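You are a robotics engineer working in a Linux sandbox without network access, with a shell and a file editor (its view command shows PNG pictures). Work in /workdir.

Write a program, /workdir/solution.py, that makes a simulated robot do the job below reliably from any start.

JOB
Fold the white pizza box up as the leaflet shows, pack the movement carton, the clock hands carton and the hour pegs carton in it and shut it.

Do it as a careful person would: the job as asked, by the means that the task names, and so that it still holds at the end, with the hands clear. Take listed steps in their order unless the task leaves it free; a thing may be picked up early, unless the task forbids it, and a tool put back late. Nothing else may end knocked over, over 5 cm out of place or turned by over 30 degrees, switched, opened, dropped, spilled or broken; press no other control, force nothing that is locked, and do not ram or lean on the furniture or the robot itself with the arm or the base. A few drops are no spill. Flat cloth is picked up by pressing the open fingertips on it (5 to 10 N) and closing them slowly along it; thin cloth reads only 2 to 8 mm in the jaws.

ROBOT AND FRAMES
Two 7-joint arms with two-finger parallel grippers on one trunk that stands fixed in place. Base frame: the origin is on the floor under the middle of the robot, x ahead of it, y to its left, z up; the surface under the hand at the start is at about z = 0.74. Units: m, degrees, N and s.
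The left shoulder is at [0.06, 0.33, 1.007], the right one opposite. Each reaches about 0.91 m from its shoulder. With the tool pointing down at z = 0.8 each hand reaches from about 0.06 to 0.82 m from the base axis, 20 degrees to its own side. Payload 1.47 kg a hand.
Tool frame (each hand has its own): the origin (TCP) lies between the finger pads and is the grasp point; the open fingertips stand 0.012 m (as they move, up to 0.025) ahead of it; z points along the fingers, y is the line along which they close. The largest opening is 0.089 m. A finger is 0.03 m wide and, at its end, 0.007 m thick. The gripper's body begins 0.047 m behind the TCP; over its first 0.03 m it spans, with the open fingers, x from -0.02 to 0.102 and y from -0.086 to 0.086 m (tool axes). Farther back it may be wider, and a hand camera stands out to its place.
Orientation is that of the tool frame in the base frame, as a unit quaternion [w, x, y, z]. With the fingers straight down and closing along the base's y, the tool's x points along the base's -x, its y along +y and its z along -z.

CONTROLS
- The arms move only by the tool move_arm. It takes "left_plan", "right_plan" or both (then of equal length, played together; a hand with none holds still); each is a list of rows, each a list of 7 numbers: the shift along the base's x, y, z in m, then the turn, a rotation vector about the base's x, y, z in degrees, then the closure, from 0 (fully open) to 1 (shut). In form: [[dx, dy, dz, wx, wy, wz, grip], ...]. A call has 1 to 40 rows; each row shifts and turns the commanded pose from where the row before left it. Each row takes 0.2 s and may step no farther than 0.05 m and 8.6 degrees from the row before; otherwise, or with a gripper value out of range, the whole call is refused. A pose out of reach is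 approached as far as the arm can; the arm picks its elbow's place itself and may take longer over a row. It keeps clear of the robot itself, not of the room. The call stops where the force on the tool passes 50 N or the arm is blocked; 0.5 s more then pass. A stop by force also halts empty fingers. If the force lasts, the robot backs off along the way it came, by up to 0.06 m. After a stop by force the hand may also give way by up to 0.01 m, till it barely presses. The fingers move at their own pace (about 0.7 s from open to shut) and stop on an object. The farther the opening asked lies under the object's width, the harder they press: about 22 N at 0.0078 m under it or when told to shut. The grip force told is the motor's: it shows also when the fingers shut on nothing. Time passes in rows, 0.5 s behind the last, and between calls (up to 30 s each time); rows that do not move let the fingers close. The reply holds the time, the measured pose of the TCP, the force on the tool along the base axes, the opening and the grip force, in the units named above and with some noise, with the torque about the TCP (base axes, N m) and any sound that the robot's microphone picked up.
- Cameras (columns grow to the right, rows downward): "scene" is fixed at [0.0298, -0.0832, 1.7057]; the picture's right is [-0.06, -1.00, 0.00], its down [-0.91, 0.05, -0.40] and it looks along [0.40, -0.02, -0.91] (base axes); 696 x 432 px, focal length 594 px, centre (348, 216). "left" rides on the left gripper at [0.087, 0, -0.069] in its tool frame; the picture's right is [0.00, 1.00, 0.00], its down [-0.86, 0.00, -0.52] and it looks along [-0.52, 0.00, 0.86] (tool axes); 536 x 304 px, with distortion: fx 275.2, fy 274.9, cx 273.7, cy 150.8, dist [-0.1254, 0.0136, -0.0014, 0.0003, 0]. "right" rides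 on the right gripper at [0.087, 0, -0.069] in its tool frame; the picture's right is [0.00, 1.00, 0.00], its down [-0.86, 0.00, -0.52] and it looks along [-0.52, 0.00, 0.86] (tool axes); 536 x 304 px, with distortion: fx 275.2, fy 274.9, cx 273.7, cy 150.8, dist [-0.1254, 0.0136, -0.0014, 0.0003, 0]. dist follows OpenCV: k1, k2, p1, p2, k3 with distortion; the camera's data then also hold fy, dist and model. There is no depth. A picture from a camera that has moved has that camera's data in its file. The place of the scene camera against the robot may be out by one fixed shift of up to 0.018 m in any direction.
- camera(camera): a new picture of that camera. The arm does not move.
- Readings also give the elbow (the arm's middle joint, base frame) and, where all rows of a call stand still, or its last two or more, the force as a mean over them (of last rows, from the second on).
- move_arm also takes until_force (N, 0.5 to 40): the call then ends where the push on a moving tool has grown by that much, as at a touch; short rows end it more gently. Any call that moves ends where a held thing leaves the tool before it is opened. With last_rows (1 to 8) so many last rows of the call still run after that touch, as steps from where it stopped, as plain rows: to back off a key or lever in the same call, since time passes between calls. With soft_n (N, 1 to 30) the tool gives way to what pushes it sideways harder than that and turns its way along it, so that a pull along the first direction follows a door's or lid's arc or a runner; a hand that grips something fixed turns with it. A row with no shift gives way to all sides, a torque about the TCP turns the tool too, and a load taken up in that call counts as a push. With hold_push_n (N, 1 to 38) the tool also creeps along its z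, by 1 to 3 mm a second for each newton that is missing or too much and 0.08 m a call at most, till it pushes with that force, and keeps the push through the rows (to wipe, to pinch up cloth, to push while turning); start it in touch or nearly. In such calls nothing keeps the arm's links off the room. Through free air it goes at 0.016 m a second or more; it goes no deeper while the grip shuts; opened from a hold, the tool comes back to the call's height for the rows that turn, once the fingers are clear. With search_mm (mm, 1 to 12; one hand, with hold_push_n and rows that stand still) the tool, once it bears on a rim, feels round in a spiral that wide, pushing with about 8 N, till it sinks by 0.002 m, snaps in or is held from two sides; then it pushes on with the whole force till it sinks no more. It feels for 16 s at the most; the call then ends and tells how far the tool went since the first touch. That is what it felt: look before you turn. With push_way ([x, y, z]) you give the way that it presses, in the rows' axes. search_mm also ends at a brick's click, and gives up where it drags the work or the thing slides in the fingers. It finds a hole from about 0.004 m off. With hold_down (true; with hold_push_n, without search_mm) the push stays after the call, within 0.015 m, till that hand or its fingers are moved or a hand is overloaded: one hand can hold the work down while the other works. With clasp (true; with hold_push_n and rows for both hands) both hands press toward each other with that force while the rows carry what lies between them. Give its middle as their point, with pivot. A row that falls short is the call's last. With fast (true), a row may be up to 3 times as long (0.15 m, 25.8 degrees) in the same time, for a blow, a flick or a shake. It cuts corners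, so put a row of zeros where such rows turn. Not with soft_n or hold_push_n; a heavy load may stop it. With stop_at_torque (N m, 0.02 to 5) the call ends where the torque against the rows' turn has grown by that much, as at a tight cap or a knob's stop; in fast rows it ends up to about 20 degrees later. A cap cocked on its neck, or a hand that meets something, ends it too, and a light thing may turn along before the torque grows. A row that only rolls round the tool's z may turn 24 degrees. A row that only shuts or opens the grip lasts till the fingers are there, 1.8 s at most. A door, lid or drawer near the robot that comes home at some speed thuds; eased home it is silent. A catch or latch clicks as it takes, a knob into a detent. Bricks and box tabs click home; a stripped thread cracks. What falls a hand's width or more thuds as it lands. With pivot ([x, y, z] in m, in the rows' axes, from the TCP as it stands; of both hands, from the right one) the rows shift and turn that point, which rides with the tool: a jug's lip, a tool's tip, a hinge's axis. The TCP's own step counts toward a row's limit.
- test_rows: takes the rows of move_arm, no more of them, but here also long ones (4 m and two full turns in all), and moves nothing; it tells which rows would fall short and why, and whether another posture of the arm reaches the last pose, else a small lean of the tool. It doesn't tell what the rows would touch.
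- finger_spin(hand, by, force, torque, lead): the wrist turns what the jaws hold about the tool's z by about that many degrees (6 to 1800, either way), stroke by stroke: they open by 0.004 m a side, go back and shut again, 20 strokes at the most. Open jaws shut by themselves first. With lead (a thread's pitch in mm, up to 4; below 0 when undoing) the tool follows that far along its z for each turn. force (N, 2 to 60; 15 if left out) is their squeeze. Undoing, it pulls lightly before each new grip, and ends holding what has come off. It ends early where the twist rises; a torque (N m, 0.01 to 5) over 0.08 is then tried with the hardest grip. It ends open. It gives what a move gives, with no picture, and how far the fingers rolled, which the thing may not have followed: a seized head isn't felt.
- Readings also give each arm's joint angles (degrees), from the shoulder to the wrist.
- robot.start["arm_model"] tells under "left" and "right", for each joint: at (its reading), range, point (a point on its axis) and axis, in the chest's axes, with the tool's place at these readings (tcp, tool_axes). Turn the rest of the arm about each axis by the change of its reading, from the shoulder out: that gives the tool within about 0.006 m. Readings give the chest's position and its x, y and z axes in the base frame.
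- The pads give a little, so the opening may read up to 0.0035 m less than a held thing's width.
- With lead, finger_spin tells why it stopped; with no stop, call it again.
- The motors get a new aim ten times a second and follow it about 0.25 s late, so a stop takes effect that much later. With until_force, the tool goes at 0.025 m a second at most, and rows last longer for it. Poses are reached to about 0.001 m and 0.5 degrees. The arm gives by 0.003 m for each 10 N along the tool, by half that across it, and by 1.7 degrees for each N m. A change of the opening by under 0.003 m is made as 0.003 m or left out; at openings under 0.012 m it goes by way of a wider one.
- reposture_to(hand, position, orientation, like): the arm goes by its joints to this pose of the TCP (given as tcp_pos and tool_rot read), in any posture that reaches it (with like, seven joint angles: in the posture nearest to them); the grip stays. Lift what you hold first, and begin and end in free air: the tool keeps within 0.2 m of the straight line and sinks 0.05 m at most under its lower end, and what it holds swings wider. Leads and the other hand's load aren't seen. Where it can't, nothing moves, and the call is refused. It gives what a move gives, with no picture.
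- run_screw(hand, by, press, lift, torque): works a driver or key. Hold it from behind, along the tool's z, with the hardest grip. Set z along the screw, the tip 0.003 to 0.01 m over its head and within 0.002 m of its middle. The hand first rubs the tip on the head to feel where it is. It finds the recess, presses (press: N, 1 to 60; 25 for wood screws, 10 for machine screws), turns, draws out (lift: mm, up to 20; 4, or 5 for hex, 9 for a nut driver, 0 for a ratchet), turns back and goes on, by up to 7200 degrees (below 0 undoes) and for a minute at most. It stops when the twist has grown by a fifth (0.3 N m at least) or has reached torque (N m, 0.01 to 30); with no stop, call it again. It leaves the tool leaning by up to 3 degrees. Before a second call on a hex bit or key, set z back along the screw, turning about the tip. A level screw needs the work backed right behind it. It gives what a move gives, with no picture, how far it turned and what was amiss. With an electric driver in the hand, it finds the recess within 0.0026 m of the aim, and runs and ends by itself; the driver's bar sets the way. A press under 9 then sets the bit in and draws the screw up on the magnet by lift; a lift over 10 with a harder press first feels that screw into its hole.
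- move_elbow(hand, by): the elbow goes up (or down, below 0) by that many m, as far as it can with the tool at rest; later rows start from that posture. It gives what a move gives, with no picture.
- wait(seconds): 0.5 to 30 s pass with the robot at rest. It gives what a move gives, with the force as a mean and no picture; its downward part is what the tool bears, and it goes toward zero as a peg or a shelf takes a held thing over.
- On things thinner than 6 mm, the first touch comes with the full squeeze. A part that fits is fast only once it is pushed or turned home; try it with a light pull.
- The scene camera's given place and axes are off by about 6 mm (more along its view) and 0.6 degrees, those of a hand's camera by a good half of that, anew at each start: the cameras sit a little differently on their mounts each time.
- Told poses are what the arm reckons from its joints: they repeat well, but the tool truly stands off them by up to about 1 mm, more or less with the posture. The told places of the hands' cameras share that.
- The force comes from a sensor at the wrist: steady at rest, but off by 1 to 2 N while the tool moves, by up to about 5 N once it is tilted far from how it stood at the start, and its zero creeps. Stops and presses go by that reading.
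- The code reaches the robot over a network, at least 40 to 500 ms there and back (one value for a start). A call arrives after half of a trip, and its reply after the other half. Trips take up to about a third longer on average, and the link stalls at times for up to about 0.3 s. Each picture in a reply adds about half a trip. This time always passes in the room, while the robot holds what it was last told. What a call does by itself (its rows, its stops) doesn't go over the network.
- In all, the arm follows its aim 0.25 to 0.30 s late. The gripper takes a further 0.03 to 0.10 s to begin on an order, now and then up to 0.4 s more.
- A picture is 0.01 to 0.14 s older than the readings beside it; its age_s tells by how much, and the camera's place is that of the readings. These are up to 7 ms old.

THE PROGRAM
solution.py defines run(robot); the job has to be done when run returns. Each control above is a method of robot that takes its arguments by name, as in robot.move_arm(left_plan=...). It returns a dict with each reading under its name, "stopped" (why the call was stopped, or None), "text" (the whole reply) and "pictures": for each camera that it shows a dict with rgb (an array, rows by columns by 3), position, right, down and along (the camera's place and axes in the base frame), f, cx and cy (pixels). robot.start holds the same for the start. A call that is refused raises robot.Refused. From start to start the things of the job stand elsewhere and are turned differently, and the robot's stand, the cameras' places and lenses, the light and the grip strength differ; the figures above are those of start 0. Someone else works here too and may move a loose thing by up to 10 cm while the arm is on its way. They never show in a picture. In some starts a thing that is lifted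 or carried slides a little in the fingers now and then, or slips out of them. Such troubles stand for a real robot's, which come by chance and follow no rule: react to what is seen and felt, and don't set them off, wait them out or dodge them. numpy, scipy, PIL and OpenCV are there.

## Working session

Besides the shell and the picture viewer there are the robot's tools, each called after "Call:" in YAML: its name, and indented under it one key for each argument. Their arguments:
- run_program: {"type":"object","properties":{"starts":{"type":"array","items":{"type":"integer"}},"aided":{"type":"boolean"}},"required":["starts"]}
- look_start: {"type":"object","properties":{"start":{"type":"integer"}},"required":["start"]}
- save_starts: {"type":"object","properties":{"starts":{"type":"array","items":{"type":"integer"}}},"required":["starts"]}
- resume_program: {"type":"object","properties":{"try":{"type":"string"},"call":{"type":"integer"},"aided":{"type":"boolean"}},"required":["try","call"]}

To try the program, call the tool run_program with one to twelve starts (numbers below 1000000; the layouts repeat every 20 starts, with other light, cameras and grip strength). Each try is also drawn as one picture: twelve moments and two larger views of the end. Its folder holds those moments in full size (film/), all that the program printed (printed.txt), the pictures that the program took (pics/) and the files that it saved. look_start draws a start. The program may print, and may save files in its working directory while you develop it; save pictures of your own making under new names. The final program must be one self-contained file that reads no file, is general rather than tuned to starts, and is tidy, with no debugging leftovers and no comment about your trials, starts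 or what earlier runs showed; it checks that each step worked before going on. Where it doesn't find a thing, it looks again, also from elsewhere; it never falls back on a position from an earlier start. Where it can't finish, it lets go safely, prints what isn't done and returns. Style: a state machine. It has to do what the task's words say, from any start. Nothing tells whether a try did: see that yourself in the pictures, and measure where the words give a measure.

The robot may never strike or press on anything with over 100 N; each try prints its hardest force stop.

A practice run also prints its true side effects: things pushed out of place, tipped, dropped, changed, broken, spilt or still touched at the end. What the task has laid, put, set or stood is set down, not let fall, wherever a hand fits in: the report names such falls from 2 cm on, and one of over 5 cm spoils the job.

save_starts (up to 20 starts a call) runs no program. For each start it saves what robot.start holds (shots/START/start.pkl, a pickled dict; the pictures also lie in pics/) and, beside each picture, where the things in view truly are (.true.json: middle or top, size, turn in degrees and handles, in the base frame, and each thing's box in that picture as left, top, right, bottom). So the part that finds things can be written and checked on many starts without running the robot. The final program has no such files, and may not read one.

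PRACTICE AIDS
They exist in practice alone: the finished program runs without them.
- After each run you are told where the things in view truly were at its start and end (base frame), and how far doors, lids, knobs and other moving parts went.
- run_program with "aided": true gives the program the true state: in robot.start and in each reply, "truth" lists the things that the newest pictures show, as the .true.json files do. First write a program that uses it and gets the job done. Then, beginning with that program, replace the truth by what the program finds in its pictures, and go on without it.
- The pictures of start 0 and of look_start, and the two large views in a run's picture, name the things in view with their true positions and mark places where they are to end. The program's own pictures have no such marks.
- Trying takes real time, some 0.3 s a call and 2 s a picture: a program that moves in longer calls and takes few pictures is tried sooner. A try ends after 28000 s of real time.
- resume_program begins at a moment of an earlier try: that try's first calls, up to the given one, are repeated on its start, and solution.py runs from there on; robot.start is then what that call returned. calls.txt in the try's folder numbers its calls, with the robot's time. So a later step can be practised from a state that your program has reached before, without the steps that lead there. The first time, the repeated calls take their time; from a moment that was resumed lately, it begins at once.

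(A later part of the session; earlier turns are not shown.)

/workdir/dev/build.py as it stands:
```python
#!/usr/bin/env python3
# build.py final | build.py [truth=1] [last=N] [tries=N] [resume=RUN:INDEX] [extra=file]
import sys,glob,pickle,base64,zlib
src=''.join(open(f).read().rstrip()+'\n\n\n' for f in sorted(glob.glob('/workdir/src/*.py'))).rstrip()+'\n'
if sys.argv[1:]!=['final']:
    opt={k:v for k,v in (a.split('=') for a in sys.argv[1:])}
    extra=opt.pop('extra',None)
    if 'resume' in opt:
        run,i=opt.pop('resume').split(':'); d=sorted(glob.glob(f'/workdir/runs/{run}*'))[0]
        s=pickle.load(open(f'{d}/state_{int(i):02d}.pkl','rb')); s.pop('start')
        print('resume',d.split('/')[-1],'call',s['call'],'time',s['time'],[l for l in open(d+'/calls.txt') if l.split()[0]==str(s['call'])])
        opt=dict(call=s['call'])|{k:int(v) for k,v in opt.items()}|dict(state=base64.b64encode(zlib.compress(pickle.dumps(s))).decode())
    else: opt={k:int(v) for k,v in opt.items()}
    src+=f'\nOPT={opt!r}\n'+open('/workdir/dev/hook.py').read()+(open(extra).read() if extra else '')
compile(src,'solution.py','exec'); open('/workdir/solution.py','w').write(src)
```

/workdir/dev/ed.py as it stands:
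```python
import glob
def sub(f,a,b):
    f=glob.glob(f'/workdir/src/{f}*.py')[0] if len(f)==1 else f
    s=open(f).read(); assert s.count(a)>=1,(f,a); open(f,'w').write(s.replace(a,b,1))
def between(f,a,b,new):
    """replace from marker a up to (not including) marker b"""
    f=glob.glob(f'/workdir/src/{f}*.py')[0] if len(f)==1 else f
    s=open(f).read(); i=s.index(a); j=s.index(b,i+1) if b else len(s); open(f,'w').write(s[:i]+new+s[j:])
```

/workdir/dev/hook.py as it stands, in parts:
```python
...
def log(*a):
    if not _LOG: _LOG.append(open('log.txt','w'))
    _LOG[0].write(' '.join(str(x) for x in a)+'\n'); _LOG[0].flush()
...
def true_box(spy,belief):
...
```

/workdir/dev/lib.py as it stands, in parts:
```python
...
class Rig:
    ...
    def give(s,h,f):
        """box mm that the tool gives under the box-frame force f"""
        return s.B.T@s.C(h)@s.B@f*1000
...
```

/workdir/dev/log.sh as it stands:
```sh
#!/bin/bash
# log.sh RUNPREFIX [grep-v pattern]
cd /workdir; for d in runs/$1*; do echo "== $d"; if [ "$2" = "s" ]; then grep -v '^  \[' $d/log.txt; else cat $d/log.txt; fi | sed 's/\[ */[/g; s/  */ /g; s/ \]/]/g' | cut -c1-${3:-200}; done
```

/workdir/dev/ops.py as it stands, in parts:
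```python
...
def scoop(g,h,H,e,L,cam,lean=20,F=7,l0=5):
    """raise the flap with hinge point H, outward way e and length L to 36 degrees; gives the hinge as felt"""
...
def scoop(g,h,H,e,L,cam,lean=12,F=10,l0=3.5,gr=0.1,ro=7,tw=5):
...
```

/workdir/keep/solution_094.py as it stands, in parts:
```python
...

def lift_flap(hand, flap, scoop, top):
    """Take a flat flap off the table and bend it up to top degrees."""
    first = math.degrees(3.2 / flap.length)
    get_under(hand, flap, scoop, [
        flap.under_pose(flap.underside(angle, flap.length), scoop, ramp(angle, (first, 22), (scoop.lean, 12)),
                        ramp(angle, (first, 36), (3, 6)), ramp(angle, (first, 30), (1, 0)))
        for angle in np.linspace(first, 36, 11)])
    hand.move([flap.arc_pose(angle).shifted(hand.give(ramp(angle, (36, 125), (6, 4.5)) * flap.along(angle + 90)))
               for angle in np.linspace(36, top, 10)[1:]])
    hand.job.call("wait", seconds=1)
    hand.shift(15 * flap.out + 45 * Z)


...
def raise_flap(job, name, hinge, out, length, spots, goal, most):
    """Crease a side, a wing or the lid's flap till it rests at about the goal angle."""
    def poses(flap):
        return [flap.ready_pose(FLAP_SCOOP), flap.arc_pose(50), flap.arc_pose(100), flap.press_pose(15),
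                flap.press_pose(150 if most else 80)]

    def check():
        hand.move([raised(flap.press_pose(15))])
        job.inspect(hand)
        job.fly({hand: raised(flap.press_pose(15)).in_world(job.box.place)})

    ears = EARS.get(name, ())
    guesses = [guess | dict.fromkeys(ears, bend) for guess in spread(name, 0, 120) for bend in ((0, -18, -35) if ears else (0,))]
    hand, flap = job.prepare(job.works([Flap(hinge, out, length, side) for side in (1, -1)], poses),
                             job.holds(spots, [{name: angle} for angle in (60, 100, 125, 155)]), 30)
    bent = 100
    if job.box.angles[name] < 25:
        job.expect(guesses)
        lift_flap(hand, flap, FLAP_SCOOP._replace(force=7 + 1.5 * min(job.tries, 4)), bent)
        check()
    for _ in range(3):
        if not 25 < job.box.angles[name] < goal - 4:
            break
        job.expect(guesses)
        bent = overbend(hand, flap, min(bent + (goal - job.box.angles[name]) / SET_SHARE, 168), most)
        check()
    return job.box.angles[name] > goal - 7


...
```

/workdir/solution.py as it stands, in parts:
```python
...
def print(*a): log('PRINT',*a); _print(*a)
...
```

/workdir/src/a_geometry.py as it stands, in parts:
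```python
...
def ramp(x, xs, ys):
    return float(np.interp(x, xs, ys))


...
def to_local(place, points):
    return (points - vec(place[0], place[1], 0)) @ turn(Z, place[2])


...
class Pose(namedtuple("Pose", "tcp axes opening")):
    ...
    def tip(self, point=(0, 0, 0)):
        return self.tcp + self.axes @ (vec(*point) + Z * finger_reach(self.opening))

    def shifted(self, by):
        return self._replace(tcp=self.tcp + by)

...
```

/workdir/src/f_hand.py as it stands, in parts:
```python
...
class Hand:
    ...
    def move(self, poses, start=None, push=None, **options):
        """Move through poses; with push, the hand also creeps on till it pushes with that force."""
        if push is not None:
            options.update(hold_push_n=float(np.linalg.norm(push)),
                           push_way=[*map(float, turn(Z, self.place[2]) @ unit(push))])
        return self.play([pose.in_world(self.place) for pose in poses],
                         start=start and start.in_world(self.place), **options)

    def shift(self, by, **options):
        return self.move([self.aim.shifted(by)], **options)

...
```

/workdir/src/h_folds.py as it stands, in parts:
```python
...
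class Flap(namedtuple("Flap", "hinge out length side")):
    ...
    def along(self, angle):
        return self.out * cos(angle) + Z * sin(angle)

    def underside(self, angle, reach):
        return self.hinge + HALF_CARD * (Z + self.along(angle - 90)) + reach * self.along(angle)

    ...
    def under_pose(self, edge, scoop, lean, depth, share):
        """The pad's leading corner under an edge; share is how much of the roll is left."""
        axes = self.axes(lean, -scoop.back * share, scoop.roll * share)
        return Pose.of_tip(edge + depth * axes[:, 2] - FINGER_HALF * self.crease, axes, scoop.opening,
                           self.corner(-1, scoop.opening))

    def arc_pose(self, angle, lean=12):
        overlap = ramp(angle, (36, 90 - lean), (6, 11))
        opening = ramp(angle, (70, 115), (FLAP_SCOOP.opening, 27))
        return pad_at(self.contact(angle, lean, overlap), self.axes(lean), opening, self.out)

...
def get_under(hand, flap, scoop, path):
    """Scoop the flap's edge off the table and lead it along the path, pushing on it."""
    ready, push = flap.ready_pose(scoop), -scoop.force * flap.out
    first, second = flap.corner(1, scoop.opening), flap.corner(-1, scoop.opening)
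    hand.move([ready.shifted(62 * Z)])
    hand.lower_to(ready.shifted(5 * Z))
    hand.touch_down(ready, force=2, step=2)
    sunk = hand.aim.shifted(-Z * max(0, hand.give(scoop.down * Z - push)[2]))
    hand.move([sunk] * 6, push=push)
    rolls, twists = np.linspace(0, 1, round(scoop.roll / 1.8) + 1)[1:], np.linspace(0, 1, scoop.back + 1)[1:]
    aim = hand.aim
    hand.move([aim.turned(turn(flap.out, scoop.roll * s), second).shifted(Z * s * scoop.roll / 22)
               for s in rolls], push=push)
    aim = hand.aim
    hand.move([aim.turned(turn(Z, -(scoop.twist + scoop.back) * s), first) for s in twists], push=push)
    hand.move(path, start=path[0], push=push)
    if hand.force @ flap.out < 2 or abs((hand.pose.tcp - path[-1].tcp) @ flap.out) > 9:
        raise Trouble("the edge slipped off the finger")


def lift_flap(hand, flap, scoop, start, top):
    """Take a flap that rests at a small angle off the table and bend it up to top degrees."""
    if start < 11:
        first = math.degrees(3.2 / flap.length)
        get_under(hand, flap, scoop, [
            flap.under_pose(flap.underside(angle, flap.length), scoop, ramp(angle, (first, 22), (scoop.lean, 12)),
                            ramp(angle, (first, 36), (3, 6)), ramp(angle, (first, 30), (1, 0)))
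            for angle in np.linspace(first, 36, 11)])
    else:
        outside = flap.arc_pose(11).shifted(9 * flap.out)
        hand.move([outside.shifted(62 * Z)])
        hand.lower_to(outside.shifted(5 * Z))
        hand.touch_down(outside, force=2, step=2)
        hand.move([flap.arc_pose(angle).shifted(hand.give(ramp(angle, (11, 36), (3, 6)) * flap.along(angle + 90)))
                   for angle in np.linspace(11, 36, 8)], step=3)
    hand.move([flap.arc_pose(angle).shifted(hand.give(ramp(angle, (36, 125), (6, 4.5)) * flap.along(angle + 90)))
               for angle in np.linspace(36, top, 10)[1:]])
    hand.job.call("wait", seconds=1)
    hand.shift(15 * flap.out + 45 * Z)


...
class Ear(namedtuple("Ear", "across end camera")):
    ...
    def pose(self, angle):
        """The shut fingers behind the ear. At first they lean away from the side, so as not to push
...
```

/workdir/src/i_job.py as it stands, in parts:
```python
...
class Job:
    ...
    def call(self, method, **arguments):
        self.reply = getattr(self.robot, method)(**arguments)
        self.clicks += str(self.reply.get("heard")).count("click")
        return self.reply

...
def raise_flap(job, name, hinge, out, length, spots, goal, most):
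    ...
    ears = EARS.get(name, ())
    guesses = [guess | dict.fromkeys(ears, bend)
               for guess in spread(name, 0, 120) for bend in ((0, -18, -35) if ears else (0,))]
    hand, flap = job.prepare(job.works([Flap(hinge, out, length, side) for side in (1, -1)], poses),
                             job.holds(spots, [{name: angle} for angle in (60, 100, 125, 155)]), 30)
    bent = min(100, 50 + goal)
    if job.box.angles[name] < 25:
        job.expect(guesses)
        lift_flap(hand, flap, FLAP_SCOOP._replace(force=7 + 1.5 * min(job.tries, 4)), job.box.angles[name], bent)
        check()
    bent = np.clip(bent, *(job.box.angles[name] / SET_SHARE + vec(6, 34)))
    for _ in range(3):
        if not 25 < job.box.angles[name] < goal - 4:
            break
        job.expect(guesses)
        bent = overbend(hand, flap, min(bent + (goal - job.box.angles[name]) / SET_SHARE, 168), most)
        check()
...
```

```bash
cd /workdir; cat > dev/x.py <<'E'
def lift_flap(hand, flap, scoop, start, top):
    first = math.degrees(3.2 / flap.length)
    get_under(hand, flap, scoop, [
        flap.under_pose(flap.underside(angle, flap.length), scoop, ramp(angle, (first, 22), (scoop.lean, 12)),
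                        ramp(angle, (first, 36), (3, 6)), ramp(angle, (first, 30), (1, 0)))
        for angle in np.linspace(first, 36, 11)])
    def pk(tag):
        spy=hand.job.robot; spy.fresh={}
        for c in ('scene','left','right'): spy.camera(camera=c)
        tb=true_box(spy,hand.job.box)
        log('   TRUE',tag,*(f"{n} {spy.fresh[n]['now']:.1f}" for n in ('flap','lid','back wall') if n in spy.fresh),'shift',to_local(hand.place,tb.place*(1,1,0)),'pad',hand.pose.tip((0,-flap.side*hand.pose.opening/2*-1,0)),hand.pose.tip((0,-flap.side*hand.pose.opening/2,0)))
    pk('under')
    for angle in np.linspace(36, top, 10)[1:5]:
        hand.move([flap.arc_pose(angle).shifted(hand.give(ramp(angle, (36, 125), (6, 4.5)) * flap.along(angle + 90)))])
        pk(f'{angle:.0f}')
    hand.shift(15 * flap.out + 45 * Z)
E
python3 dev/build.py resume=103_start89:10 tries=1 last=10 extra=dev/x.py
```

```text
resume 103_start89 call 356 time 743.7 ['356 743.7 s move_arm\n']
```

Call:
resume_program:
  try: "103_start89"
  call: 356
  aided: true

```text
start 89: the program ran to its end; ended at 793 s after 40 calls; force stops 0; side effects: none; picture: runs/104_start89/film.png
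truly, at the start (base frame, m): white pizza box middle [0.546, -0.247, 0.741], turned 152.0 degrees; movement carton middle [0.65, 0.045, 0.763], turned 78.0 degrees; white pizza box inside top [0.545, -0.249, 0.743], turned 152.0 degrees; clock hands carton middle [0.567, 0.063, 0.76], turned 78.0 degrees; hour pegs carton middle [0.494, 0.078, 0.761], turned 78.0 degrees; white pizza box right back ear middle [0.384, -0.292, 0.741], turned to 0.0 degrees (shut 90.0, open 0.0); white pizza box right side middle [0.439, -0.19, 0.741], turned to 0.0 degrees (shut 90.0, open 0.0); white pizza box back wall middle [0.491, -0.35, 0.741], turned to -0.0 degrees (shut 90.0, open 0.0); order goods board middle [0.572, 0.062, 0.746], turned 78.0 degrees; white pizza box right lid wing middle [0.339, -0.398, 0.741], turned to 0.0 degrees (shut 90.0, open 0.0); white pizza box right front ear middle [0.495, -0.087, 0.741], turned to -0.0 degrees (shut 90.0, open 0.0); white pizza box lid middle [0.438, -0.447, 0.741], turned to -0.0 degrees (shut 90.0, open 0.0); white pizza box front wall middle [0.601, -0.145, 0.741], turned to -0.0 degrees (shut 90.0, open 0.0); green cloth middle [0.632, 0.33, 0.757], its own corners [[0.591, 0.444, 0.741], [0.62, 0.353, 0.74], [0.748, 0.233, 0.741], [0.567, 0.293, 0.741]], 25% lying open; white pizza box wall top middle [0.614, -0.121, 0.741], turned to -0.0 degrees (shut 90.0, open 0.0); white pizza box left back ear middle [0.597, -0.407, 0.741], turned to 0.0 degrees (shut 90.0, open 0.0)
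truly, at the end (base frame, m): white pizza box middle [0.451, -0.176, 0.742], turned -157.0 degrees; movement carton middle [0.65, 0.045, 0.763], turned 78.0 degrees; white pizza box inside top [0.452, -0.178, 0.743], turned -157.0 degrees; clock hands carton middle [0.567, 0.063, 0.76], turned 78.0 degrees; hour pegs carton middle [0.494, 0.078, 0.761], turned 78.0 degrees; white pizza box left back ear middle [0.551, -0.232, 0.766], turned to 85.2 degrees (shut 90.0, open 0.0); white pizza box right back ear middle [0.423, -0.286, 0.766], turned to 86.5 degrees (shut 90.0, open 0.0); white pizza box back wall middle [0.497, -0.283, 0.742], turned to -0.0 degrees (shut 90.0, open 0.0); white pizza box lid flap middle [0.582, -0.483, 0.745], turned to 9.6 degrees (shut 90.0, open 0.0); white pizza box left side middle [0.54, -0.138, 0.766], turned to 89.4 degrees (shut 90.0, open 0.0); white pizza box right side middle [0.362, -0.214, 0.766], turned to 89.7 degrees (shut 90.0, open 0.0); white pizza box wall top middle [0.417, -0.095, 0.79], turned to 92.1 degrees (shut 90.0, open 0.0); white pizza box inner wall middle [0.418, -0.098, 0.766], turned to 87.1 degrees (shut 90.0, open 0.0); white pizza box lid middle [0.541, -0.385, 0.741], turned to 0.0 degrees (shut 90.0, open 0.0); white pizza box left lid wing middle [0.624, -0.353, 0.76], turned to 97.0 degrees (shut 90.0, open 0.0); white pizza box right lid wing middle [0.459, -0.423, 0.76], turned to 97.5 degrees (shut 90.0, open 0.0)
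truly, parts that move: white pizza box right back ear turns from 90 (shut) to 0 (open) degrees: 0 at the start, -42.3 to 152.4 on the way, 86.5 at the end; white pizza box right side turns from 90 (shut) to 0 (open) degrees: 0 at the start, 0 to 149.7 on the way, 89.7 at the end; white pizza box back wall turns from 90 (shut) to 0 (open) degrees: -0 at the start, -0.2 to 0.1 on the way, -0 at the end; white pizza box right lid wing turns from 90 (shut) to 0 (open) degrees: 0 at the start, 0 to 165.5 on the way, 97.5 at the end; white pizza box right front ear turns from 90 (shut) to 0 (open) degrees: -0 at the start, -42.3 to 151.3 on the way, 89.6 at the end; white pizza box lid turns from 90 (shut) to 0 (open) degrees: -0 at the start, -0 to 0.1 on the way, 0 at the end; white pizza box front wall turns from 90 (shut) to 0 (open) degrees: -0 at the start, -0 to 90.5 on the way, 89.4 at the end; white pizza box wall top turns from 90 (shut) to 0 (open) degrees: -0 at the start, -0 to 96.4 on the way, 92.1 at the end
Not done: raise the lid's flap
```

```bash
cd /workdir; dev/log.sh 104 x 170 | tail -32
```

```text
STATE 10 raise the lid's flap try 1 call 356 t 0 18:30:52
 PLAN margin 24 box [452.9 -179.7 23.9] work right cam0 lean0@-180 [0. -294. 19.] hold left cam180 lean35@90 [0. -175. 7.] 0.0s
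 LOOK 359 seen 0.82 moved [-0.6 1.3 0.] err 1.4 -2.3 0.36 
 [360] 751 come_down_on l[0.5 -133.1 64.2] F[-0.3 2. -0.2] w0
 [361] 754 lower_to l[-0.3 -167.1 18.1] F[0. 1.8 0.3] w0
 [362] 756 touch_down l[1.3 -173.2 6.] F[-0.4 1.7 0.8] w0 STOP touch
 [363] 758 press l[0.9 -172.3 5.] F[0.3 -0.7 8.] w0
 [364] 760 press l[0.8 -172.3 4.6] F[-0.3 3.3 22.8] w0
 [365] 761 press l[0.9 -172.2 4.7] F[-0.6 3.3 25.6] w0 mean 25
 LOOK 366 seen 0.77 moved [0.5 -0.5 -0.1] err 0.9 -0.6 0.22 
 [367] 763 get_under r[-3.5 -316.1 64.6] F[-0.4 0.1 -0.5] w89
 [368] 766 lower_to r[-4.3 -316.3 7.8] F[-0.6 0.3 -1.1] w89
 [369] 768 touch_down r[-3.8 -316. 2.1] F[-0.4 0.1 -0.7] w89 STOP touch
 [370] 770 get_under r[-3.2 -309.9 1.5] F[1.4 -7.5 1.7] w89 mean 6
 [371] 771 get_under r[-3.2 -309.4 2.8] F[3. -8.2 0.6] w89
 [372] 773 get_under r[2.4 -308.9 2.6] F[1.6 -10.2 0.7] w89
 [373] 776 get_under r[-1. -304.8 23.4] F[0.3 -8.5 -1.4] w89
 TRUE under flap 25.2 lid 0.1 back wall -0.0 shift [0.3 1.4 0.] pad [-1.6 -348.6 15.] [-0.4 -261. 31.8]
 [377] 778 lift_flap r[-0.7 -301.4 31.6] F[-2. -6.1 -0.8] w89
 TRUE 43 flap 9.6 lid 0.1 back wall -0.0 shift [0.3 1.4 0.] pad [-0.8 -344.9 22.4] [-0.6 -258. 40.7]
 [381] 780 lift_flap r[1.3 -292.6 33.7] F[-0.4 0.3 -0.6] w89
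 TRUE 49 flap 9.6 lid 0.1 back wall -0.0 shift [0.3 1.4 0.] pad [1.6 -335.9 24.1] [0.9 -249.2 43.3]
 [385] 782 lift_flap r[0.5 -290. 35.7] F[-0.7 0.3 -1.1] w89
 TRUE 56 flap 9.6 lid 0.1 back wall -0.0 shift [0.3 1.4 0.] pad [0.6 -333.4 26.4] [0.5 -246.5 45.]
 [389] 784 lift_flap r[1.2 -286.4 38.] F[-0.8 0.2 -1.] w89
 TRUE 62 flap 9.6 lid 0.1 back wall -0.0 shift [0.3 1.4 0.] pad [1.2 -329.8 28.8] [1.1 -242.9 47.1]
 [393] 788 lift_flap r[1. -301.2 81.6] F[-0.5 0.3 -0.6] w89
 [394] 789 check r[-0.1 -360.4 125.3] F[-0.8 0.1 -1.] w0
 LOOK 395 seen 0.96 lead 22 moved [-0.1 0.3 -0.3] err 0.2 -1.1 0.26 flap 8/10
 [396] 792 lift_off l[-0.5 -83.5 121.6] F[0. 1.6 -0.4] w0
FAILED raise the lid's flap
PRINT Not done: raise the lid's flap
```

```bash
cd /workdir; grep -l "FAILED fold\|FAILED find" runs/103*/log.txt; for f in $(grep -l "FAILED fold" runs/103*/log.txt); do r=$(basename $(dirname $f)); dev/log.sh $r x 150 | sed -n '/STATE 7/,/STATE 8/p' | grep -E "STATE|LOOK|get_under|lock_strip|press r|press l|FAILED|PRINT|heard" | tail -34 | grep -v "get_under\| press " ; echo; done; for f in $(grep -l "FAILED find" runs/103*/log.txt); do r=$(basename $(dirname $f)); dev/log.sh $r s 200 | sed -n '/STATE 0/,/STATE 1 /p'; done
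```

```text
runs/103_start145/log.txt
runs/103_start79/log.txt
runs/103_start80/log.txt
 LOOK 242 seen 0.96 lead 31 moved [-0.3 -0.5 0.1] err -0.9 2.0 0.09 fw 39/37 wt 24/30 iw 5/1
 LOOK 262 seen 0.71 lead -0 moved [-0.4 -0.8 -0.] err -1.1 0.3 0.08 fw 51/52 wt 40/57 iw 40/49 fs 77/86
 LOOK 264 seen 0.80 lead 47 moved [0.7 0.3 -0.] err -0.5 0.6 0.08 fw 52/52 wt 59/57 iw 46/49
FAILED fold and lock the front wall
STATE 7 fold and lock the front wall try 2 call 266 t 526 17:57:25
 LOOK 269 seen 0.85 lead 53 moved [0.1 0.7 -0.1] err 0.2 2.0 -0.11 fw 50/52 wt 36/57 iw 67/49
 LOOK 276 seen 0.71 moved [0.2 -0.1 0.1] err 0.3 1.9 0.01 wt 36/57 iw 67/49
 LOOK 296 seen 0.88 lead 46 moved [-0.1 0.3 0.] err -0.2 1.7 0.19 fw 90/90 wt 76/77 iw 103/102
 [297] 587 lock_strip l[1. 89.8 70.9] F[0.1 0.5 0.1] w31
 [299] 592 lock_strip l[-0.4 87.3 9.2] F[-3.2 2. 0.8] w10
 [300] 593 lock_strip l[-0.7 90.7 7.8] F[0. 0.6 0.1] w31
 [301] 594 lock_strip l[-1.7 91. 76.8] F[0.1 0.8 -0.3] w31
 [302] 595 lock_strip l[0.8 85. 65.4] F[0.1 0.2 0.2] w0
 [303] 597 touch_down l[-0.5 85.1 53.3] F[0.1 0.4 0.4] w0 STOP touch heard=click, click
 [307] 603 lock_strip l[-8.6 88.5 76.1] F[0.1 0.2 0.1] w0
 [308] 606 lock_strip l[45.1 85.5 62.8] F[0.2 0.5 0.1] w0
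 [313] 614 lock_strip l[37.3 88.2 74.8] F[-0.2 0.6 0.1] w0
 [314] 616 lock_strip l[-45.5 85.2 63.4] F[-0.2 0.4 0.1] w0
 [319] 624 lock_strip l[-53. 89.1 77.6] F[0.1 0.6 0.1] w0
 LOOK 321 seen 0.89 lead 50 moved [-0.1 0.1 -0.] err -0.2 1.8 0.18 fw 90/89 wt 90/91 iw 90/88
STATE 8 raise the near wing try 1 call 322 t 629 18:00:28

 LOOK 258 seen 0.93 lead 26 moved [0.1 -0.5 0.] err -0.0 1.5 0.11 fw 43/36 wt 22/33 iw 3/1
 LOOK 278 seen 0.69 lead -4 moved [-0.2 -0.5 0.] err 0.3 -0.2 -0.06 fw 51/52 wt 41/56 iw 40/49 fs 78/86
 LOOK 280 seen 0.65 lead -19 moved [-0.5 0.2 0.] err -0.2 0.1 -0.04 fw 52/52 wt 36/56 iw 40/49
 LOOK 282 seen 0.87 lead 120 moved [0.6 1.3 0.1] err 0.4 1.3 0.10 fw 54/52 wt 59/56 iw 47/49
FAILED fold and lock the front wall
STATE 7 fold and lock the front wall try 2 call 284 t 645 18:00:11
 LOOK 287 seen 0.77 lead 15 moved [-0.2 -0.4 -0.1] err 0.3 1.0 0.07 fw 53/52 wt 62/56 iw 46/49
 LOOK 294 seen 0.76 moved [0.3 0.1 -0.1] err -0.3 0.6 0.02 wt 62/56
 LOOK 314 seen 0.93 lead 54 moved [0. 0.5 0.] err -0.2 1.2 0.02 fw 90/90 wt 76/78 iw 103/101
 [315] 714 lock_strip l[1. 90.2 71.4] F[-1.1 0.1 -0.1] w31
 [317] 719 lock_strip l[-0. 88. 8.6] F[-1.2 2.8 1.6] w10
 [318] 721 lock_strip l[-0.1 90.2 7.9] F[-0.9 0.1 0.3] w31
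 [319] 722 lock_strip l[-1.1 90.2 77.7] F[-1. 0.2 -0.5] w31
 [320] 724 lock_strip l[1.1 84.4 65.6] F[-1. 0. 0.] w0
 [321] 726 touch_down l[0.1 85.1 52.9] F[-1.1 0.2 0.2] w0 STOP touch heard=click, click
 [325] 733 lock_strip l[-5.1 93.4 72.3] F[-0.9 0. 0.4] w0
 [326] 734 lock_strip l[45.2 84.9 63.7] F[-0.8 0. 0.1] w0
 [331] 743 lock_strip l[39.2 93.3 69.1] F[-1.2 0.3 -0.8] w0
 [332] 745 lock_strip l[-44.4 83.4 66.4] F[-1.1 -0.3 0.4] w0
 [337] 754 lock_strip l[-49.9 93.1 73.] F[-1. -0.2 0.1] w0
 LOOK 339 seen 0.92 lead 61 moved [0.1 0.4 0.] err -0.1 1.6 0.02 fw 90/89 wt 76/91 iw 103/88
STATE 8 raise the near wing try 1 call 340 t 758 18:03:32

STATE 0 find the things try 1 call 0 t 0 17:46:00
 SEEN [(91, 122), (169, 190), (47, 79), (142, 180), (21, 51), (67, 111), (107, 144), (115, 117), (78, 81), (99, 108), (53, 82), (75, 75)]
 CARTON 26 movem [560. 182. 99.] floor 9 h 22 misfit 0.3 true [559. 179. 23.] 100.0 0
 CARTON 26 clock [477. 163. 100.] floor 9 h 16 misfit 0.4 true [475. 163. 20.] 100.0 0
 CARTON 26 hour [401. 150. 101.] floor 12 h 18 misfit 0.5 true [401. 150. 21.] 100.0 0
 LOOK 30 seen 0.72 moved [-0.1 0.1 0.] err -0.1 1.5 0.02 
 LOOK 40 seen 1.00 moved [8.6 2.6 -0.2] err -0.7 1.6 0.09 
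 SURVEY [406.6 -137.4 7.8] err -0.7 1.6 0.09 edge 198.0 leaflet [584. -208. 4.5] [2.2 3.3 -0.4 -0.2 -0.2 -0.1 0.3 0.6] [0.5 -3.5 -12. 0.2 -0. -0.1 -0.3 -0.6]
FAILED find the things
STATE 0 find the things try 2 call 40 t 71 17:47:13
 SEEN [(100, 100), (189, 189), (67, 67), (171, 172), (32, 32), (95, 103), (140, 142), (114, 115), (78, 79), (102, 117), (79, 81), (76, 76)]
 CARTON 66 movem [560. 177. 11.] floor 10 h 22 misfit 0.5 true [559. 179. 23.] 100.0 0
 CARTON 66 clock [475. 165. 100.] floor 11 h 16 misfit 0.4 true [475. 163. 20.] 100.0 0
 CARTON 66 hour [401. 150. 101.] floor 12 h 18 misfit 0.5 true [401. 150. 21.] 100.0 0
 SURVEY [406.9 -137.1 7.7] err -0.5 1.9 -0.06 edge 198.0 leaflet [580. -212. 6.] [1.5 4.2 -1.4 -0.3 -0.3 -0.2 0.7 0.4] [-0. -3.7 -12. 0.2 -0.1 -0.1 -0.7 -0.4]
 DONE 66
STATE 1 raise the near side try 1 call 66 t 123 17:48:02
```

```bash
cd /workdir/dev; python3 - <<'E'
from ed import *
between('h','def lift_flap(','    hand.job.call("wait", seconds=1)\n    hand.shift(15 * flap.out','''def lift_flap(hand, flap, scoop, top):
    """Take a flap off the table and bend it up to top degrees."""
    first = math.degrees(3.2 / flap.length)
    get_under(hand, flap, scoop, [
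        flap.under_pose(flap.underside(angle, flap.length), scoop, ramp(angle, (first, 22), (scoop.lean, 12)),
                        ramp(angle, (first, 46), (3, 7.2)), ramp(angle, (first, 30), (1, 0)))
        for angle in np.linspace(first, 46, 14)])
    hand.move([flap.arc_pose(angle).shifted(hand.give(ramp(angle, (36, 125), (6, 4.5)) * flap.along(angle + 90)))
               for angle in np.linspace(46, top, 9)[1:]])
''')
sub('h','''    if hand.force @ flap.out < 2 or abs((hand.pose.tcp - path[-1].tcp) @ flap.out) > 9:
''','''    if hand.force @ flap.out < 2 or not -20 < (hand.pose.tcp - path[-1].tcp) @ flap.out < 11:
''')
sub('i','min(job.tries, 4)), job.box.angles[name], bent)','min(job.tries, 4)), bent)')
E
cd ..; python3 dev/build.py resume=103_start89:10 tries=2 last=10; for s in 145 80; do dev/log.sh 103_start$s x 150 | sed -n '/STATE 7/,/FAILED/p' | grep -E "PLAN|curl_strip l\[[^]]*\] F\[[^]]*\] w[0-9]*$|roll_strip" | grep -v " r\[" | head -24; echo; done 2>&1 | cut -c1-110
```

```text
resume 103_start89 call 356 time 743.7 ['356 743.7 s move_arm\n']
 PLAN margin 18 box [443.2 -120.6 -16.2] work left cam0 lean12@-90 [0. 91. 18.] hold right cam-0 lean35@-90 [0
 [243] 473 curl_strip l[-0. 175.2 65.7] F[0.2 0.4 0.] w0
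 [244] 476 curl_strip l[-0.2 82.1 75.8] F[-0.4 1.7 3.4] w0
 [245] 479 curl_strip l[1.4 73.2 52.9] F[-1.2 -0.9 7.2] w0
 [247] 483 curl_strip l[0.8 47.8 47.4] F[0.2 1.5 3.1] w0
 [248] 487 curl_strip l[0.4 62.4 18.1] F[0.3 -9.2 4.1] w0
 [250] 491 curl_strip l[-0.1 54.5 18.7] F[-0.6 -0.4 1.2] w0
 [251] 493 curl_strip l[0.3 55.6 109.] F[0.2 0.7 0.4] w0
 [252] 495 roll_strip l[-0.1 96.9 30.8] F[0.4 0. 0.2] w67
 [253] 498 roll_strip l[0.7 71.5 51.4] F[-0.3 1.2 0.] w46
 [254] 502 roll_strip l[0.5 82.5 25.5] F[0.5 0.5 3.7] w31
 [255] 503 roll_strip l[0.8 84.1 25.3] F[-1.5 -0.8 6.4] w25
 [256] 504 roll_strip l[0.7 85.1 25.6] F[-3.6 -2.7 12.8] w22
 [258] 508 roll_strip l[1.1 86.9 25.6] F[-9. 0.1 22.4] w20
 [259] 509 roll_strip l[-0.1 93. 14.8] F[0.6 -1.7 -0.7] w37
 [260] 510 roll_strip l[-0.6 89. 95.6] F[-0.2 0.7 -0.1] w36
 PLAN margin 18 box [442.7 -120.6 -16.3] work left cam0 lean12@-90 [0. 91. 18.] hold right cam-0 lean35@-90 [0
 [277] 544 curl_strip l[0.2 175.6 65.2] F[0.4 0.3 0.2] w0
 [278] 546 curl_strip l[-0.7 81.8 74.8] F[0.2 0.5 -0.1] w0
 [279] 549 curl_strip l[0.6 73.7 53.5] F[-1. -1.6 8.1] w0
 [281] 553 curl_strip l[0.6 46.3 46.4] F[0.1 0.7 0.] w0
 [282] 557 curl_strip l[-0.3 72.7 14.2] F[0.1 0.4 0.1] w0
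 [284] 562 curl_strip l[-0.2 54.6 17.6] F[-0. 0.7 0.2] w0
 [285] 563 curl_strip l[-0.6 54.6 107.6] F[-0.1 0.7 -0.2] w0

 PLAN margin 18 box [371.5 -340.8 24.3] -> [353. -300. 24.] work left cam0 lean12@-90 [0. 91. 18.] hold right 
 PLAN margin 18 box [353.9 -298.9 24.4] work left cam0 lean12@-90 [0. 91. 18.] hold right cam180 lean35@-90 [0
 [300] 629 curl_strip l[-0.3 175.1 65.1] F[-0.5 -0.1 0.5] w0
 [301] 632 curl_strip l[0.3 82.3 74.9] F[-0.5 1.4 2.8] w0
 [302] 635 curl_strip l[0.3 73.3 54.2] F[0.3 -0.9 7.5] w0
 [304] 639 curl_strip l[-0.2 46.4 47.3] F[-0.5 1.2 2.9] w0
 [305] 643 curl_strip l[-0.8 65.2 20.] F[-0.1 -13.2 3.7] w0
 [307] 647 curl_strip l[0.1 54. 18.6] F[-0.3 -0.5 2.2] w0
 [308] 649 curl_strip l[-0.2 54.6 108.8] F[-0.4 0.3 0.6] w0
 [309] 652 roll_strip l[-0.2 96.5 31.9] F[-0.5 0.2 0.2] w67
 [310] 655 roll_strip l[0.2 71.5 51.1] F[-0.4 1.7 -0.6] w46
 [311] 658 roll_strip l[0. 83.1 24.4] F[-0.8 -0.3 4.] w32
 [312] 660 roll_strip l[-1.1 85.6 22.2] F[-0.4 -0.4 2.8] w28 STOP stopped in row 3 (left hand): the held thing
 [313] 662 roll_strip l[-1. 90.6 23.8] F[-1.9 3.9 6.7] w14
 [315] 665 roll_strip l[-0.9 90.7 23.9] F[-2.6 11.6 19.7] w14
 [316] 667 roll_strip l[-0.9 92. 15.5] F[-0.5 0.4 0.1] w36
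 [317] 668 roll_strip l[-0.8 87.3 95.] F[-0.7 0.7 -0.2] w36
 PLAN margin 21 box [354.9 -299.8 23.7] -> [338. -260. 24.] work right cam-90 lean0@-180 [-73. -247. 18.] hold
 PLAN margin 22 box [334.9 -260.1 23.9] work right cam-90 lean0@-180 [-73. -247. 18.] hold left cam180 lean35@
 PLAN margin 19 box [335.7 -263.1 24.4] work right cam-90 lean0@-180 [73. -247. 18.] hold left cam180 lean35@9
 PLAN margin 24 box [337.1 -262.1 24.3] work right cam0 lean0@-180 [0. -294. 19.] hold left cam180 lean35@90 [
 PLAN margin 24 box [336.6 -261.4 24.1] work left cam180 lean0@-180 [30. 33. 6.] hold - 0.0s
 PLAN margin 24 box [335.6 -259.6 24.] work left cam-90 lean0@-180 [-57. -4. 6.] hold - 0.0s
 PLAN margin 24 box [335.3 -260.9 23.7] work right cam0 lean0@-180 [30. -40. 6.] hold - 0.0s
```

Call:
resume_program:
  try: "103_start89"
  call: 356
  aided: true

```text
start 89: the program ran to its end; ended at 787 s after 23 calls; force stops 0; side effects: none; picture: runs/105_start89/film.png
truly, at the start (base frame, m): white pizza box middle [0.546, -0.247, 0.741], turned 152.0 degrees; movement carton middle [0.65, 0.045, 0.763], turned 78.0 degrees; white pizza box inside top [0.545, -0.249, 0.743], turned 152.0 degrees; clock hands carton middle [0.567, 0.063, 0.76], turned 78.0 degrees; hour pegs carton middle [0.494, 0.078, 0.761], turned 78.0 degrees; white pizza box right back ear middle [0.384, -0.292, 0.741], turned to 0.0 degrees (shut 90.0, open 0.0); white pizza box right side middle [0.439, -0.19, 0.741], turned to 0.0 degrees (shut 90.0, open 0.0); white pizza box back wall middle [0.491, -0.35, 0.741], turned to -0.0 degrees (shut 90.0, open 0.0); order goods board middle [0.572, 0.062, 0.746], turned 78.0 degrees; white pizza box right lid wing middle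 [0.339, -0.398, 0.741], turned to 0.0 degrees (shut 90.0, open 0.0); white pizza box right front ear middle [0.495, -0.087, 0.741], turned to -0.0 degrees (shut 90.0, open 0.0); white pizza box lid middle [0.438, -0.447, 0.741], turned to -0.0 degrees (shut 90.0, open 0.0); white pizza box front wall middle [0.601, -0.145, 0.741], turned to -0.0 degrees (shut 90.0, open 0.0); green cloth middle [0.632, 0.33, 0.757], its own corners [[0.591, 0.444, 0.741], [0.62, 0.353, 0.74], [0.748, 0.233, 0.741], [0.567, 0.293, 0.741]], 25% lying open; white pizza box wall top middle [0.614, -0.121, 0.741], turned to -0.0 degrees (shut 90.0, open 0.0); white pizza box left back ear middle [0.597, -0.407, 0.741], turned to 0.0 degrees (shut 90.0, open 0.0)
truly, at the end (base frame, m): white pizza box middle [0.451, -0.175, 0.742], turned -157.0 degrees; movement carton middle [0.65, 0.045, 0.763], turned 78.0 degrees; white pizza box inside top [0.451, -0.176, 0.743], turned -157.0 degrees; clock hands carton middle [0.567, 0.063, 0.76], turned 78.0 degrees; hour pegs carton middle [0.494, 0.078, 0.761], turned 78.0 degrees; white pizza box left back ear middle [0.55, -0.231, 0.766], turned to 85.2 degrees (shut 90.0, open 0.0); white pizza box right back ear middle [0.423, -0.285, 0.766], turned to 86.5 degrees (shut 90.0, open 0.0); white pizza box lid flap middle [0.579, -0.474, 0.758], turned to 53.4 degrees (shut 90.0, open 0.0); white pizza box back wall middle [0.497, -0.282, 0.742], turned to -0.0 degrees (shut 90.0, open 0.0); white pizza box left side middle [0.54, -0.137, 0.766], turned to 89.4 degrees (shut 90.0, open 0.0); white pizza box right side middle [0.362, -0.213, 0.766], turned to 89.7 degrees (shut 90.0, open 0.0); white pizza box wall top middle [0.416, -0.094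, 0.79], turned to 92.1 degrees (shut 90.0, open 0.0); white pizza box inner wall middle [0.417, -0.097, 0.766], turned to 87.1 degrees (shut 90.0, open 0.0); white pizza box lid middle [0.541, -0.384, 0.741], turned to 0.0 degrees (shut 90.0, open 0.0); white pizza box left lid wing middle [0.624, -0.351, 0.76], turned to 97.0 degrees (shut 90.0, open 0.0); white pizza box right lid wing middle [0.46, -0.422, 0.76], turned to 97.5 degrees (shut 90.0, open 0.0)
truly, parts that move: white pizza box right back ear turns from 90 (shut) to 0 (open) degrees: 0 at the start, 0 to 86.5 on the way, 86.5 at the end; white pizza box right side turns from 90 (shut) to 0 (open) degrees: 0 at the start, 0 to 89.7 on the way, 89.7 at the end; white pizza box back wall turns from 90 (shut) to 0 (open) degrees: -0 at the start, -0 to -0 on the way, -0 at the end; white pizza box right lid wing turns from 90 (shut) to 0 (open) degrees: 0 at the start, 0 to 97.5 on the way, 97.5 at the end; white pizza box right front ear turns from 90 (shut) to 0 (open) degrees: -0 at the start, -0 to -0 on the way, -0 at the end; white pizza box lid turns from 90 (shut) to 0 (open) degrees: -0 at the start, -0 to 0.1 on the way, 0 at the end; white pizza box front wall turns from 90 (shut) to 0 (open) degrees: -0 at the start, -0 to -0 on the way, -0 at the end; white pizza box wall top turns from 90 (shut) to 0 (open) degrees: -0 at the start, -0 to 92.1 on the way, 92.1 at the end
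The box is folded, packed and shut.
```

```bash
cd /workdir; dev/log.sh 105 x 170 | tail -18
```

```text
 [364] 759 press l[-0. -171.4 4.6] F[-1.5 4.6 21.7] w0
 [365] 761 press l[-0. -171.4 4.7] F[-1.7 3.9 25.5] w0 mean 25
 LOOK 366 seen 0.85 moved [-0.1 1.1 -0.1] err 1.0 -0.4 0.14 
 [367] 762 get_under r[-4.1 -316.1 64.2] F[-0.4 -0. -0.7] w89
 [368] 765 lower_to r[-4.3 -316.3 8.2] F[-0.4 0.3 -0.7] w89
 [369] 767 touch_down r[-3.9 -316. 2.] F[-0.5 0.1 -1.] w89 STOP touch
 [370] 769 get_under r[-2.9 -309.7 1.4] F[-0.2 -6.8 2.4] w89 mean 6
 [371] 771 get_under r[-2.8 -309.4 2.9] F[2.6 -8.9 0.4] w89
 [372] 772 get_under r[2.6 -308.8 2.7] F[1.8 -9.1 0.1] w89
 [373] 776 get_under r[-0.4 -302.3 28.] F[0.3 -9. -0.3] w89
 [374] 779 lift_flap r[0.9 -283.1 37.8] F[-0.9 -1.6 3.3] w56
 [375] 780 lift_flap l[-0.1 -172.2 4.6] F[-2.2 5.7 26.8] w0 r[0.6 -283.2 37.2] F[-0.7 -1.4 3.] w56
 [376] 782 lift_flap r[0. -297.3 78.8] F[-0.5 0.4 -0.9] w55
 [377] 784 check r[0.4 -359.4 125.2] F[-0.6 0.3 -1.] w0
 LOOK 378 seen 0.97 lead 22 moved [-0.4 0. -0.3] err 0.4 -1.2 0.04 flap 53/54
 [379] 787 lift_off l[-0.8 -83.9 121.1] F[-0.6 1.4 0.5] w0
 DONE 379
PRINT The box is folded, packed and shut.
```

```bash
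cd /workdir; for s in 79 145 141 143; do echo "== $s"; dev/log.sh 103_start$s x 140 | sed -n '/STATE 11/,/STATE 12/p' | grep -E "STATE|CARTON [0-9]* movem|ASKEW [0-9]* [0-9]* movem|take_carton|PRINT" | head -16; done; grep -h "^FAILED" runs/09[0-5]*/log.txt runs/103*/log.txt | sort | uniq -c; ls -d runs/09[0-5]* runs/103* | wc -l
```

```text
== 79
STATE 11 pack the first carton try 1 call 448 t 952 18:07:50
 CARTON 455 movem [619. 63. 17.] floor 12 h 22 misfit 0.6 true [620. 63. 23.] 107.0 0
 CARTON 455 movem [619. 63. 17.] floor 12 h 22 misfit 0.6 true [620. 63. 23.] 107.0 0
 [456] 968 take_carton l[270.4 219. 60.5] F[-1.3 0.1 0.3] w74
 [457] 971 take_carton l[270.3 218.6 12.2] F[-1.6 0. 0.5] w74 STOP touch
 CARTON 458 movem None true [591. 55. 23.] 107.0 0
PRINT pack the first carton: the movement carton is not in view
STATE 11 pack the first carton try 2 call 459 t 974 18:08:11
 CARTON 472 movem [592. 55. 107.] floor 11 h 22 misfit 0.4 true [591. 55. 23.] 107.0 0
 ASKEW 472 6 movem [591. 55. 24.] yaw 106 tilt 3 h 22 misfit 0.7 true [591. 55. 23.] 107.0 0
 CARTON 477 movem [590. 55. 18.] floor 12 h 22 misfit 0.6 true [591. 55. 23.] 107.0 0
 CARTON 477 movem [590. 55. 18.] floor 12 h 22 misfit 0.6 true [591. 55. 23.] 107.0 0
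 [478] 1020 take_carton l[239.1 217.8 60.] F[-1.6 -0.1 0.] w74
 [479] 1023 take_carton l[240.3 217.2 12.2] F[-1.7 0.3 1.1] w74 STOP touch
 CARTON 480 movem [590. 55. 17.] floor 11 h 22 misfit 0.9 true [591. 55. 23.] 107.0 0
 [481] 1026 take_carton l[239.3 217.2 15.5] F[-1.6 0. 0.2] w58
== 145
STATE 11 pack the first carton try 1 call 431 t 830 18:05:29
 CARTON 436 movem [352. 183. 85.] floor 12 h 22 misfit 0.7 true [353. 182. 23.] -95.0 0
 CARTON 436 movem [352. 183. 85.] floor 12 h 22 misfit 0.7 true [353. 182. 23.] -95.0 0
 [437] 840 take_carton l[-114.8 303.6 60.6] F[0.3 0.9 -0.3] w74
 [438] 844 take_carton l[-113.9 303.6 12.2] F[-0. 1. 1.8] w74 STOP touch
 CARTON 439 movem None true [353. 182. 23.] -95.0 0
PRINT pack the first carton: the movement carton is not in view
STATE 11 pack the first carton try 2 call 440 t 846 18:05:44
 CARTON 457 movem [351. 183. 175.] floor 15 h 22 misfit 0.7 true [353. 182. 23.] -95.0 0
 ASKEW 457 6 movem [351. 183. 29.] yaw 85 tilt 6 h 22 misfit 0.4 true [353. 182. 23.] -95.0 0
 CARTON 462 movem [352. 183. 85.] floor 12 h 22 misfit 0.6 true [353. 182. 23.] -95.0 0
 CARTON 462 movem [352. 183. 85.] floor 12 h 22 misfit 0.6 true [353. 182. 23.] -95.0 0
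 [463] 886 take_carton l[-115.3 303.1 60.8] F[0.3 0.5 0.4] w74
 [464] 890 take_carton l[-114.8 302.9 12.4] F[-0.1 1.1 1.6] w74 STOP touch
 CARTON 465 movem [352. 183. 85.] floor 13 h 22 misfit 1.0 true [353. 182. 23.] -95.0 0
 [466] 892 take_carton l[-115.8 303.1 15.3] F[0.3 0.8 0.] w57
== 141
STATE 11 pack the first carton try 1 call 386 t 707 18:02:45
 CARTON 391 movem [409. 162. 77.] floor 12 h 22 misfit 0.5 true [408. 162. 23.] -103.0 0
 CARTON 391 movem [409. 162. 77.] floor 12 h 22 misfit 0.5 true [408. 162. 23.] -103.0 0
 [392] 718 take_carton l[-168.3 286.5 59.6] F[0.1 0.2 0.] w74
 [393] 720 take_carton l[-167.6 286.7 33.9] F[-0.1 0.4 0.2] w74 STOP touch
 CARTON 395 movem [426. 137. 76.] floor 13 h 22 misfit 0.6 true [425. 137. 23.] -104.0 0
PRINT pack the first carton: the fingers did not get down beside the movement carton
STATE 11 pack the first carton try 2 call 395 t 722 18:03:00
 CARTON 399 movem [425. 137. 166.] floor 11 h 22 misfit 0.6 true [425. 137. 23.] -104.0 0
 CARTON 399 movem [425. 137. 166.] floor 11 h 22 misfit 0.6 true [425. 137. 23.] -104.0 0
 [400] 730 take_carton l[-144.6 266.9 60.5] F[0.2 0.2 -0.1] w74
 [401] 734 take_carton l[-146. 267.3 11.9] F[0.2 0.8 1.] w74 STOP touch
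 CARTON 402 movem [425. 136. 166.] floor 12 h 22 misfit 1.0 true [425. 137. 23.] -104.0 0
 [403] 736 take_carton l[-145.4 265. 14.6] F[0.1 0.6 0.1] w58
 CARTON 405 movem [528. -136. 73.] floor 67 h 22 misfit 0.9 true [527. -135. 78.] -17.0 0
 CARTON 411 movem [528. -138. 74.] floor -0 h 22 misfit 0.8 true [527. -136. 14.] -16.0 0
== 143
STATE 11 pack the first carton try 1 call 396 t 858 18:04:26
 CARTON 401 movem [547. 194. 92.] floor 12 h 22 misfit 0.5 true [546. 197. 23.] 92.0 0
 CARTON 401 movem [547. 194. 92.] floor 12 h 22 misfit 0.5 true [546. 197. 23.] 92.0 0
 [402] 875 take_carton l[223.7 411.5 60.2] F[-0.4 -0.4 0.5] w74
 [403] 878 take_carton l[224. 411.3 33.9] F[-0.7 0.2 1.3] w74 STOP touch
 CARTON 405 movem [521. 165. 93.] floor 9 h 22 misfit 0.7 true [521. 169. 23.] 92.0 0
PRINT pack the first carton: the fingers did not get down beside the movement carton
STATE 11 pack the first carton try 2 call 405 t 880 18:04:46
 CARTON 409 movem [520. 166. 2.] floor 11 h 22 misfit 0.6 true [521. 169. 23.] 92.0 0
 CARTON 409 movem [520. 166. 2.] floor 11 h 22 misfit 0.6 true [521. 169. 23.] 92.0 0
 [410] 898 take_carton l[192.5 388.7 59.9] F[-0.7 -0.4 1.1] w74
 [411] 902 take_carton l[192.7 389.4 11.9] F[-0.5 -0. 1.5] w74 STOP touch
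 CARTON 412 movem [520. 166. 2.] floor 12 h 22 misfit 0.9 true [521. 169. 23.] 92.0 0
 [413] 905 take_carton l[192.4 388. 14.9] F[-0.7 -0.4 1.2] w58
 CARTON 415 movem [409. -208. 9.] floor 65 h 22 misfit 0.8 true [407. -207. 77.] -82.0 0
 CARTON 421 movem [407. -207. 8.] floor 1 h 22 misfit 0.5 true [405. -206. 14.] -82.0 0
      6 FAILED crease the back wall
      8 FAILED find the things
      4 FAILED fold and lock the front wall
      8 FAILED pack the first carton
     12 FAILED pack the second carton
      8 FAILED raise the lid's flap
      6 FAILED raise the near wing
      6 FAILED turn in the near front ear
30
```

```bash
cd /workdir; python3 dev/build.py final; rm -rf keep/src_106; cp -r src keep/src_106; cp solution.py keep/solution_106.py; wc solution.py; grep -n "DEV\|pickle\|open(\|truth\|OPT" solution.py; python3 -c "import solution; print(len(solution.STATES))"; awk 'length>120' solution.py | wc -l; sed -n 1,30p solution.py
```

```text
  2259  13116 108178 solution.py
17
0
"""Fold the pizza box as its leaflet shows, pack the three cartons in it and shut it.

Lengths are in mm, angles in degrees, forces in N. World axes are the robot's base axes with
z = 0 on the table. Box axes start under the middle of the box's base: x points to the far
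side, y to the front wall. A place is (x, y, yaw) on the table.
"""
import contextlib
import itertools
import math
import re
from collections import namedtuple

import cv2
import numpy as np
from scipy.optimize import least_squares
from scipy.spatial.transform import Rotation

X, Y, Z = np.eye(3)
TABLE = np.array([0.0, 0.0, 740.0])
FULL_OPENING = 88.8


class Trouble(Exception):
    """A step did not go as meant; the hands back off and look again."""


# ---------------------------------------------------------------- geometry

def vec(*values):
    return np.array(values, float)
```

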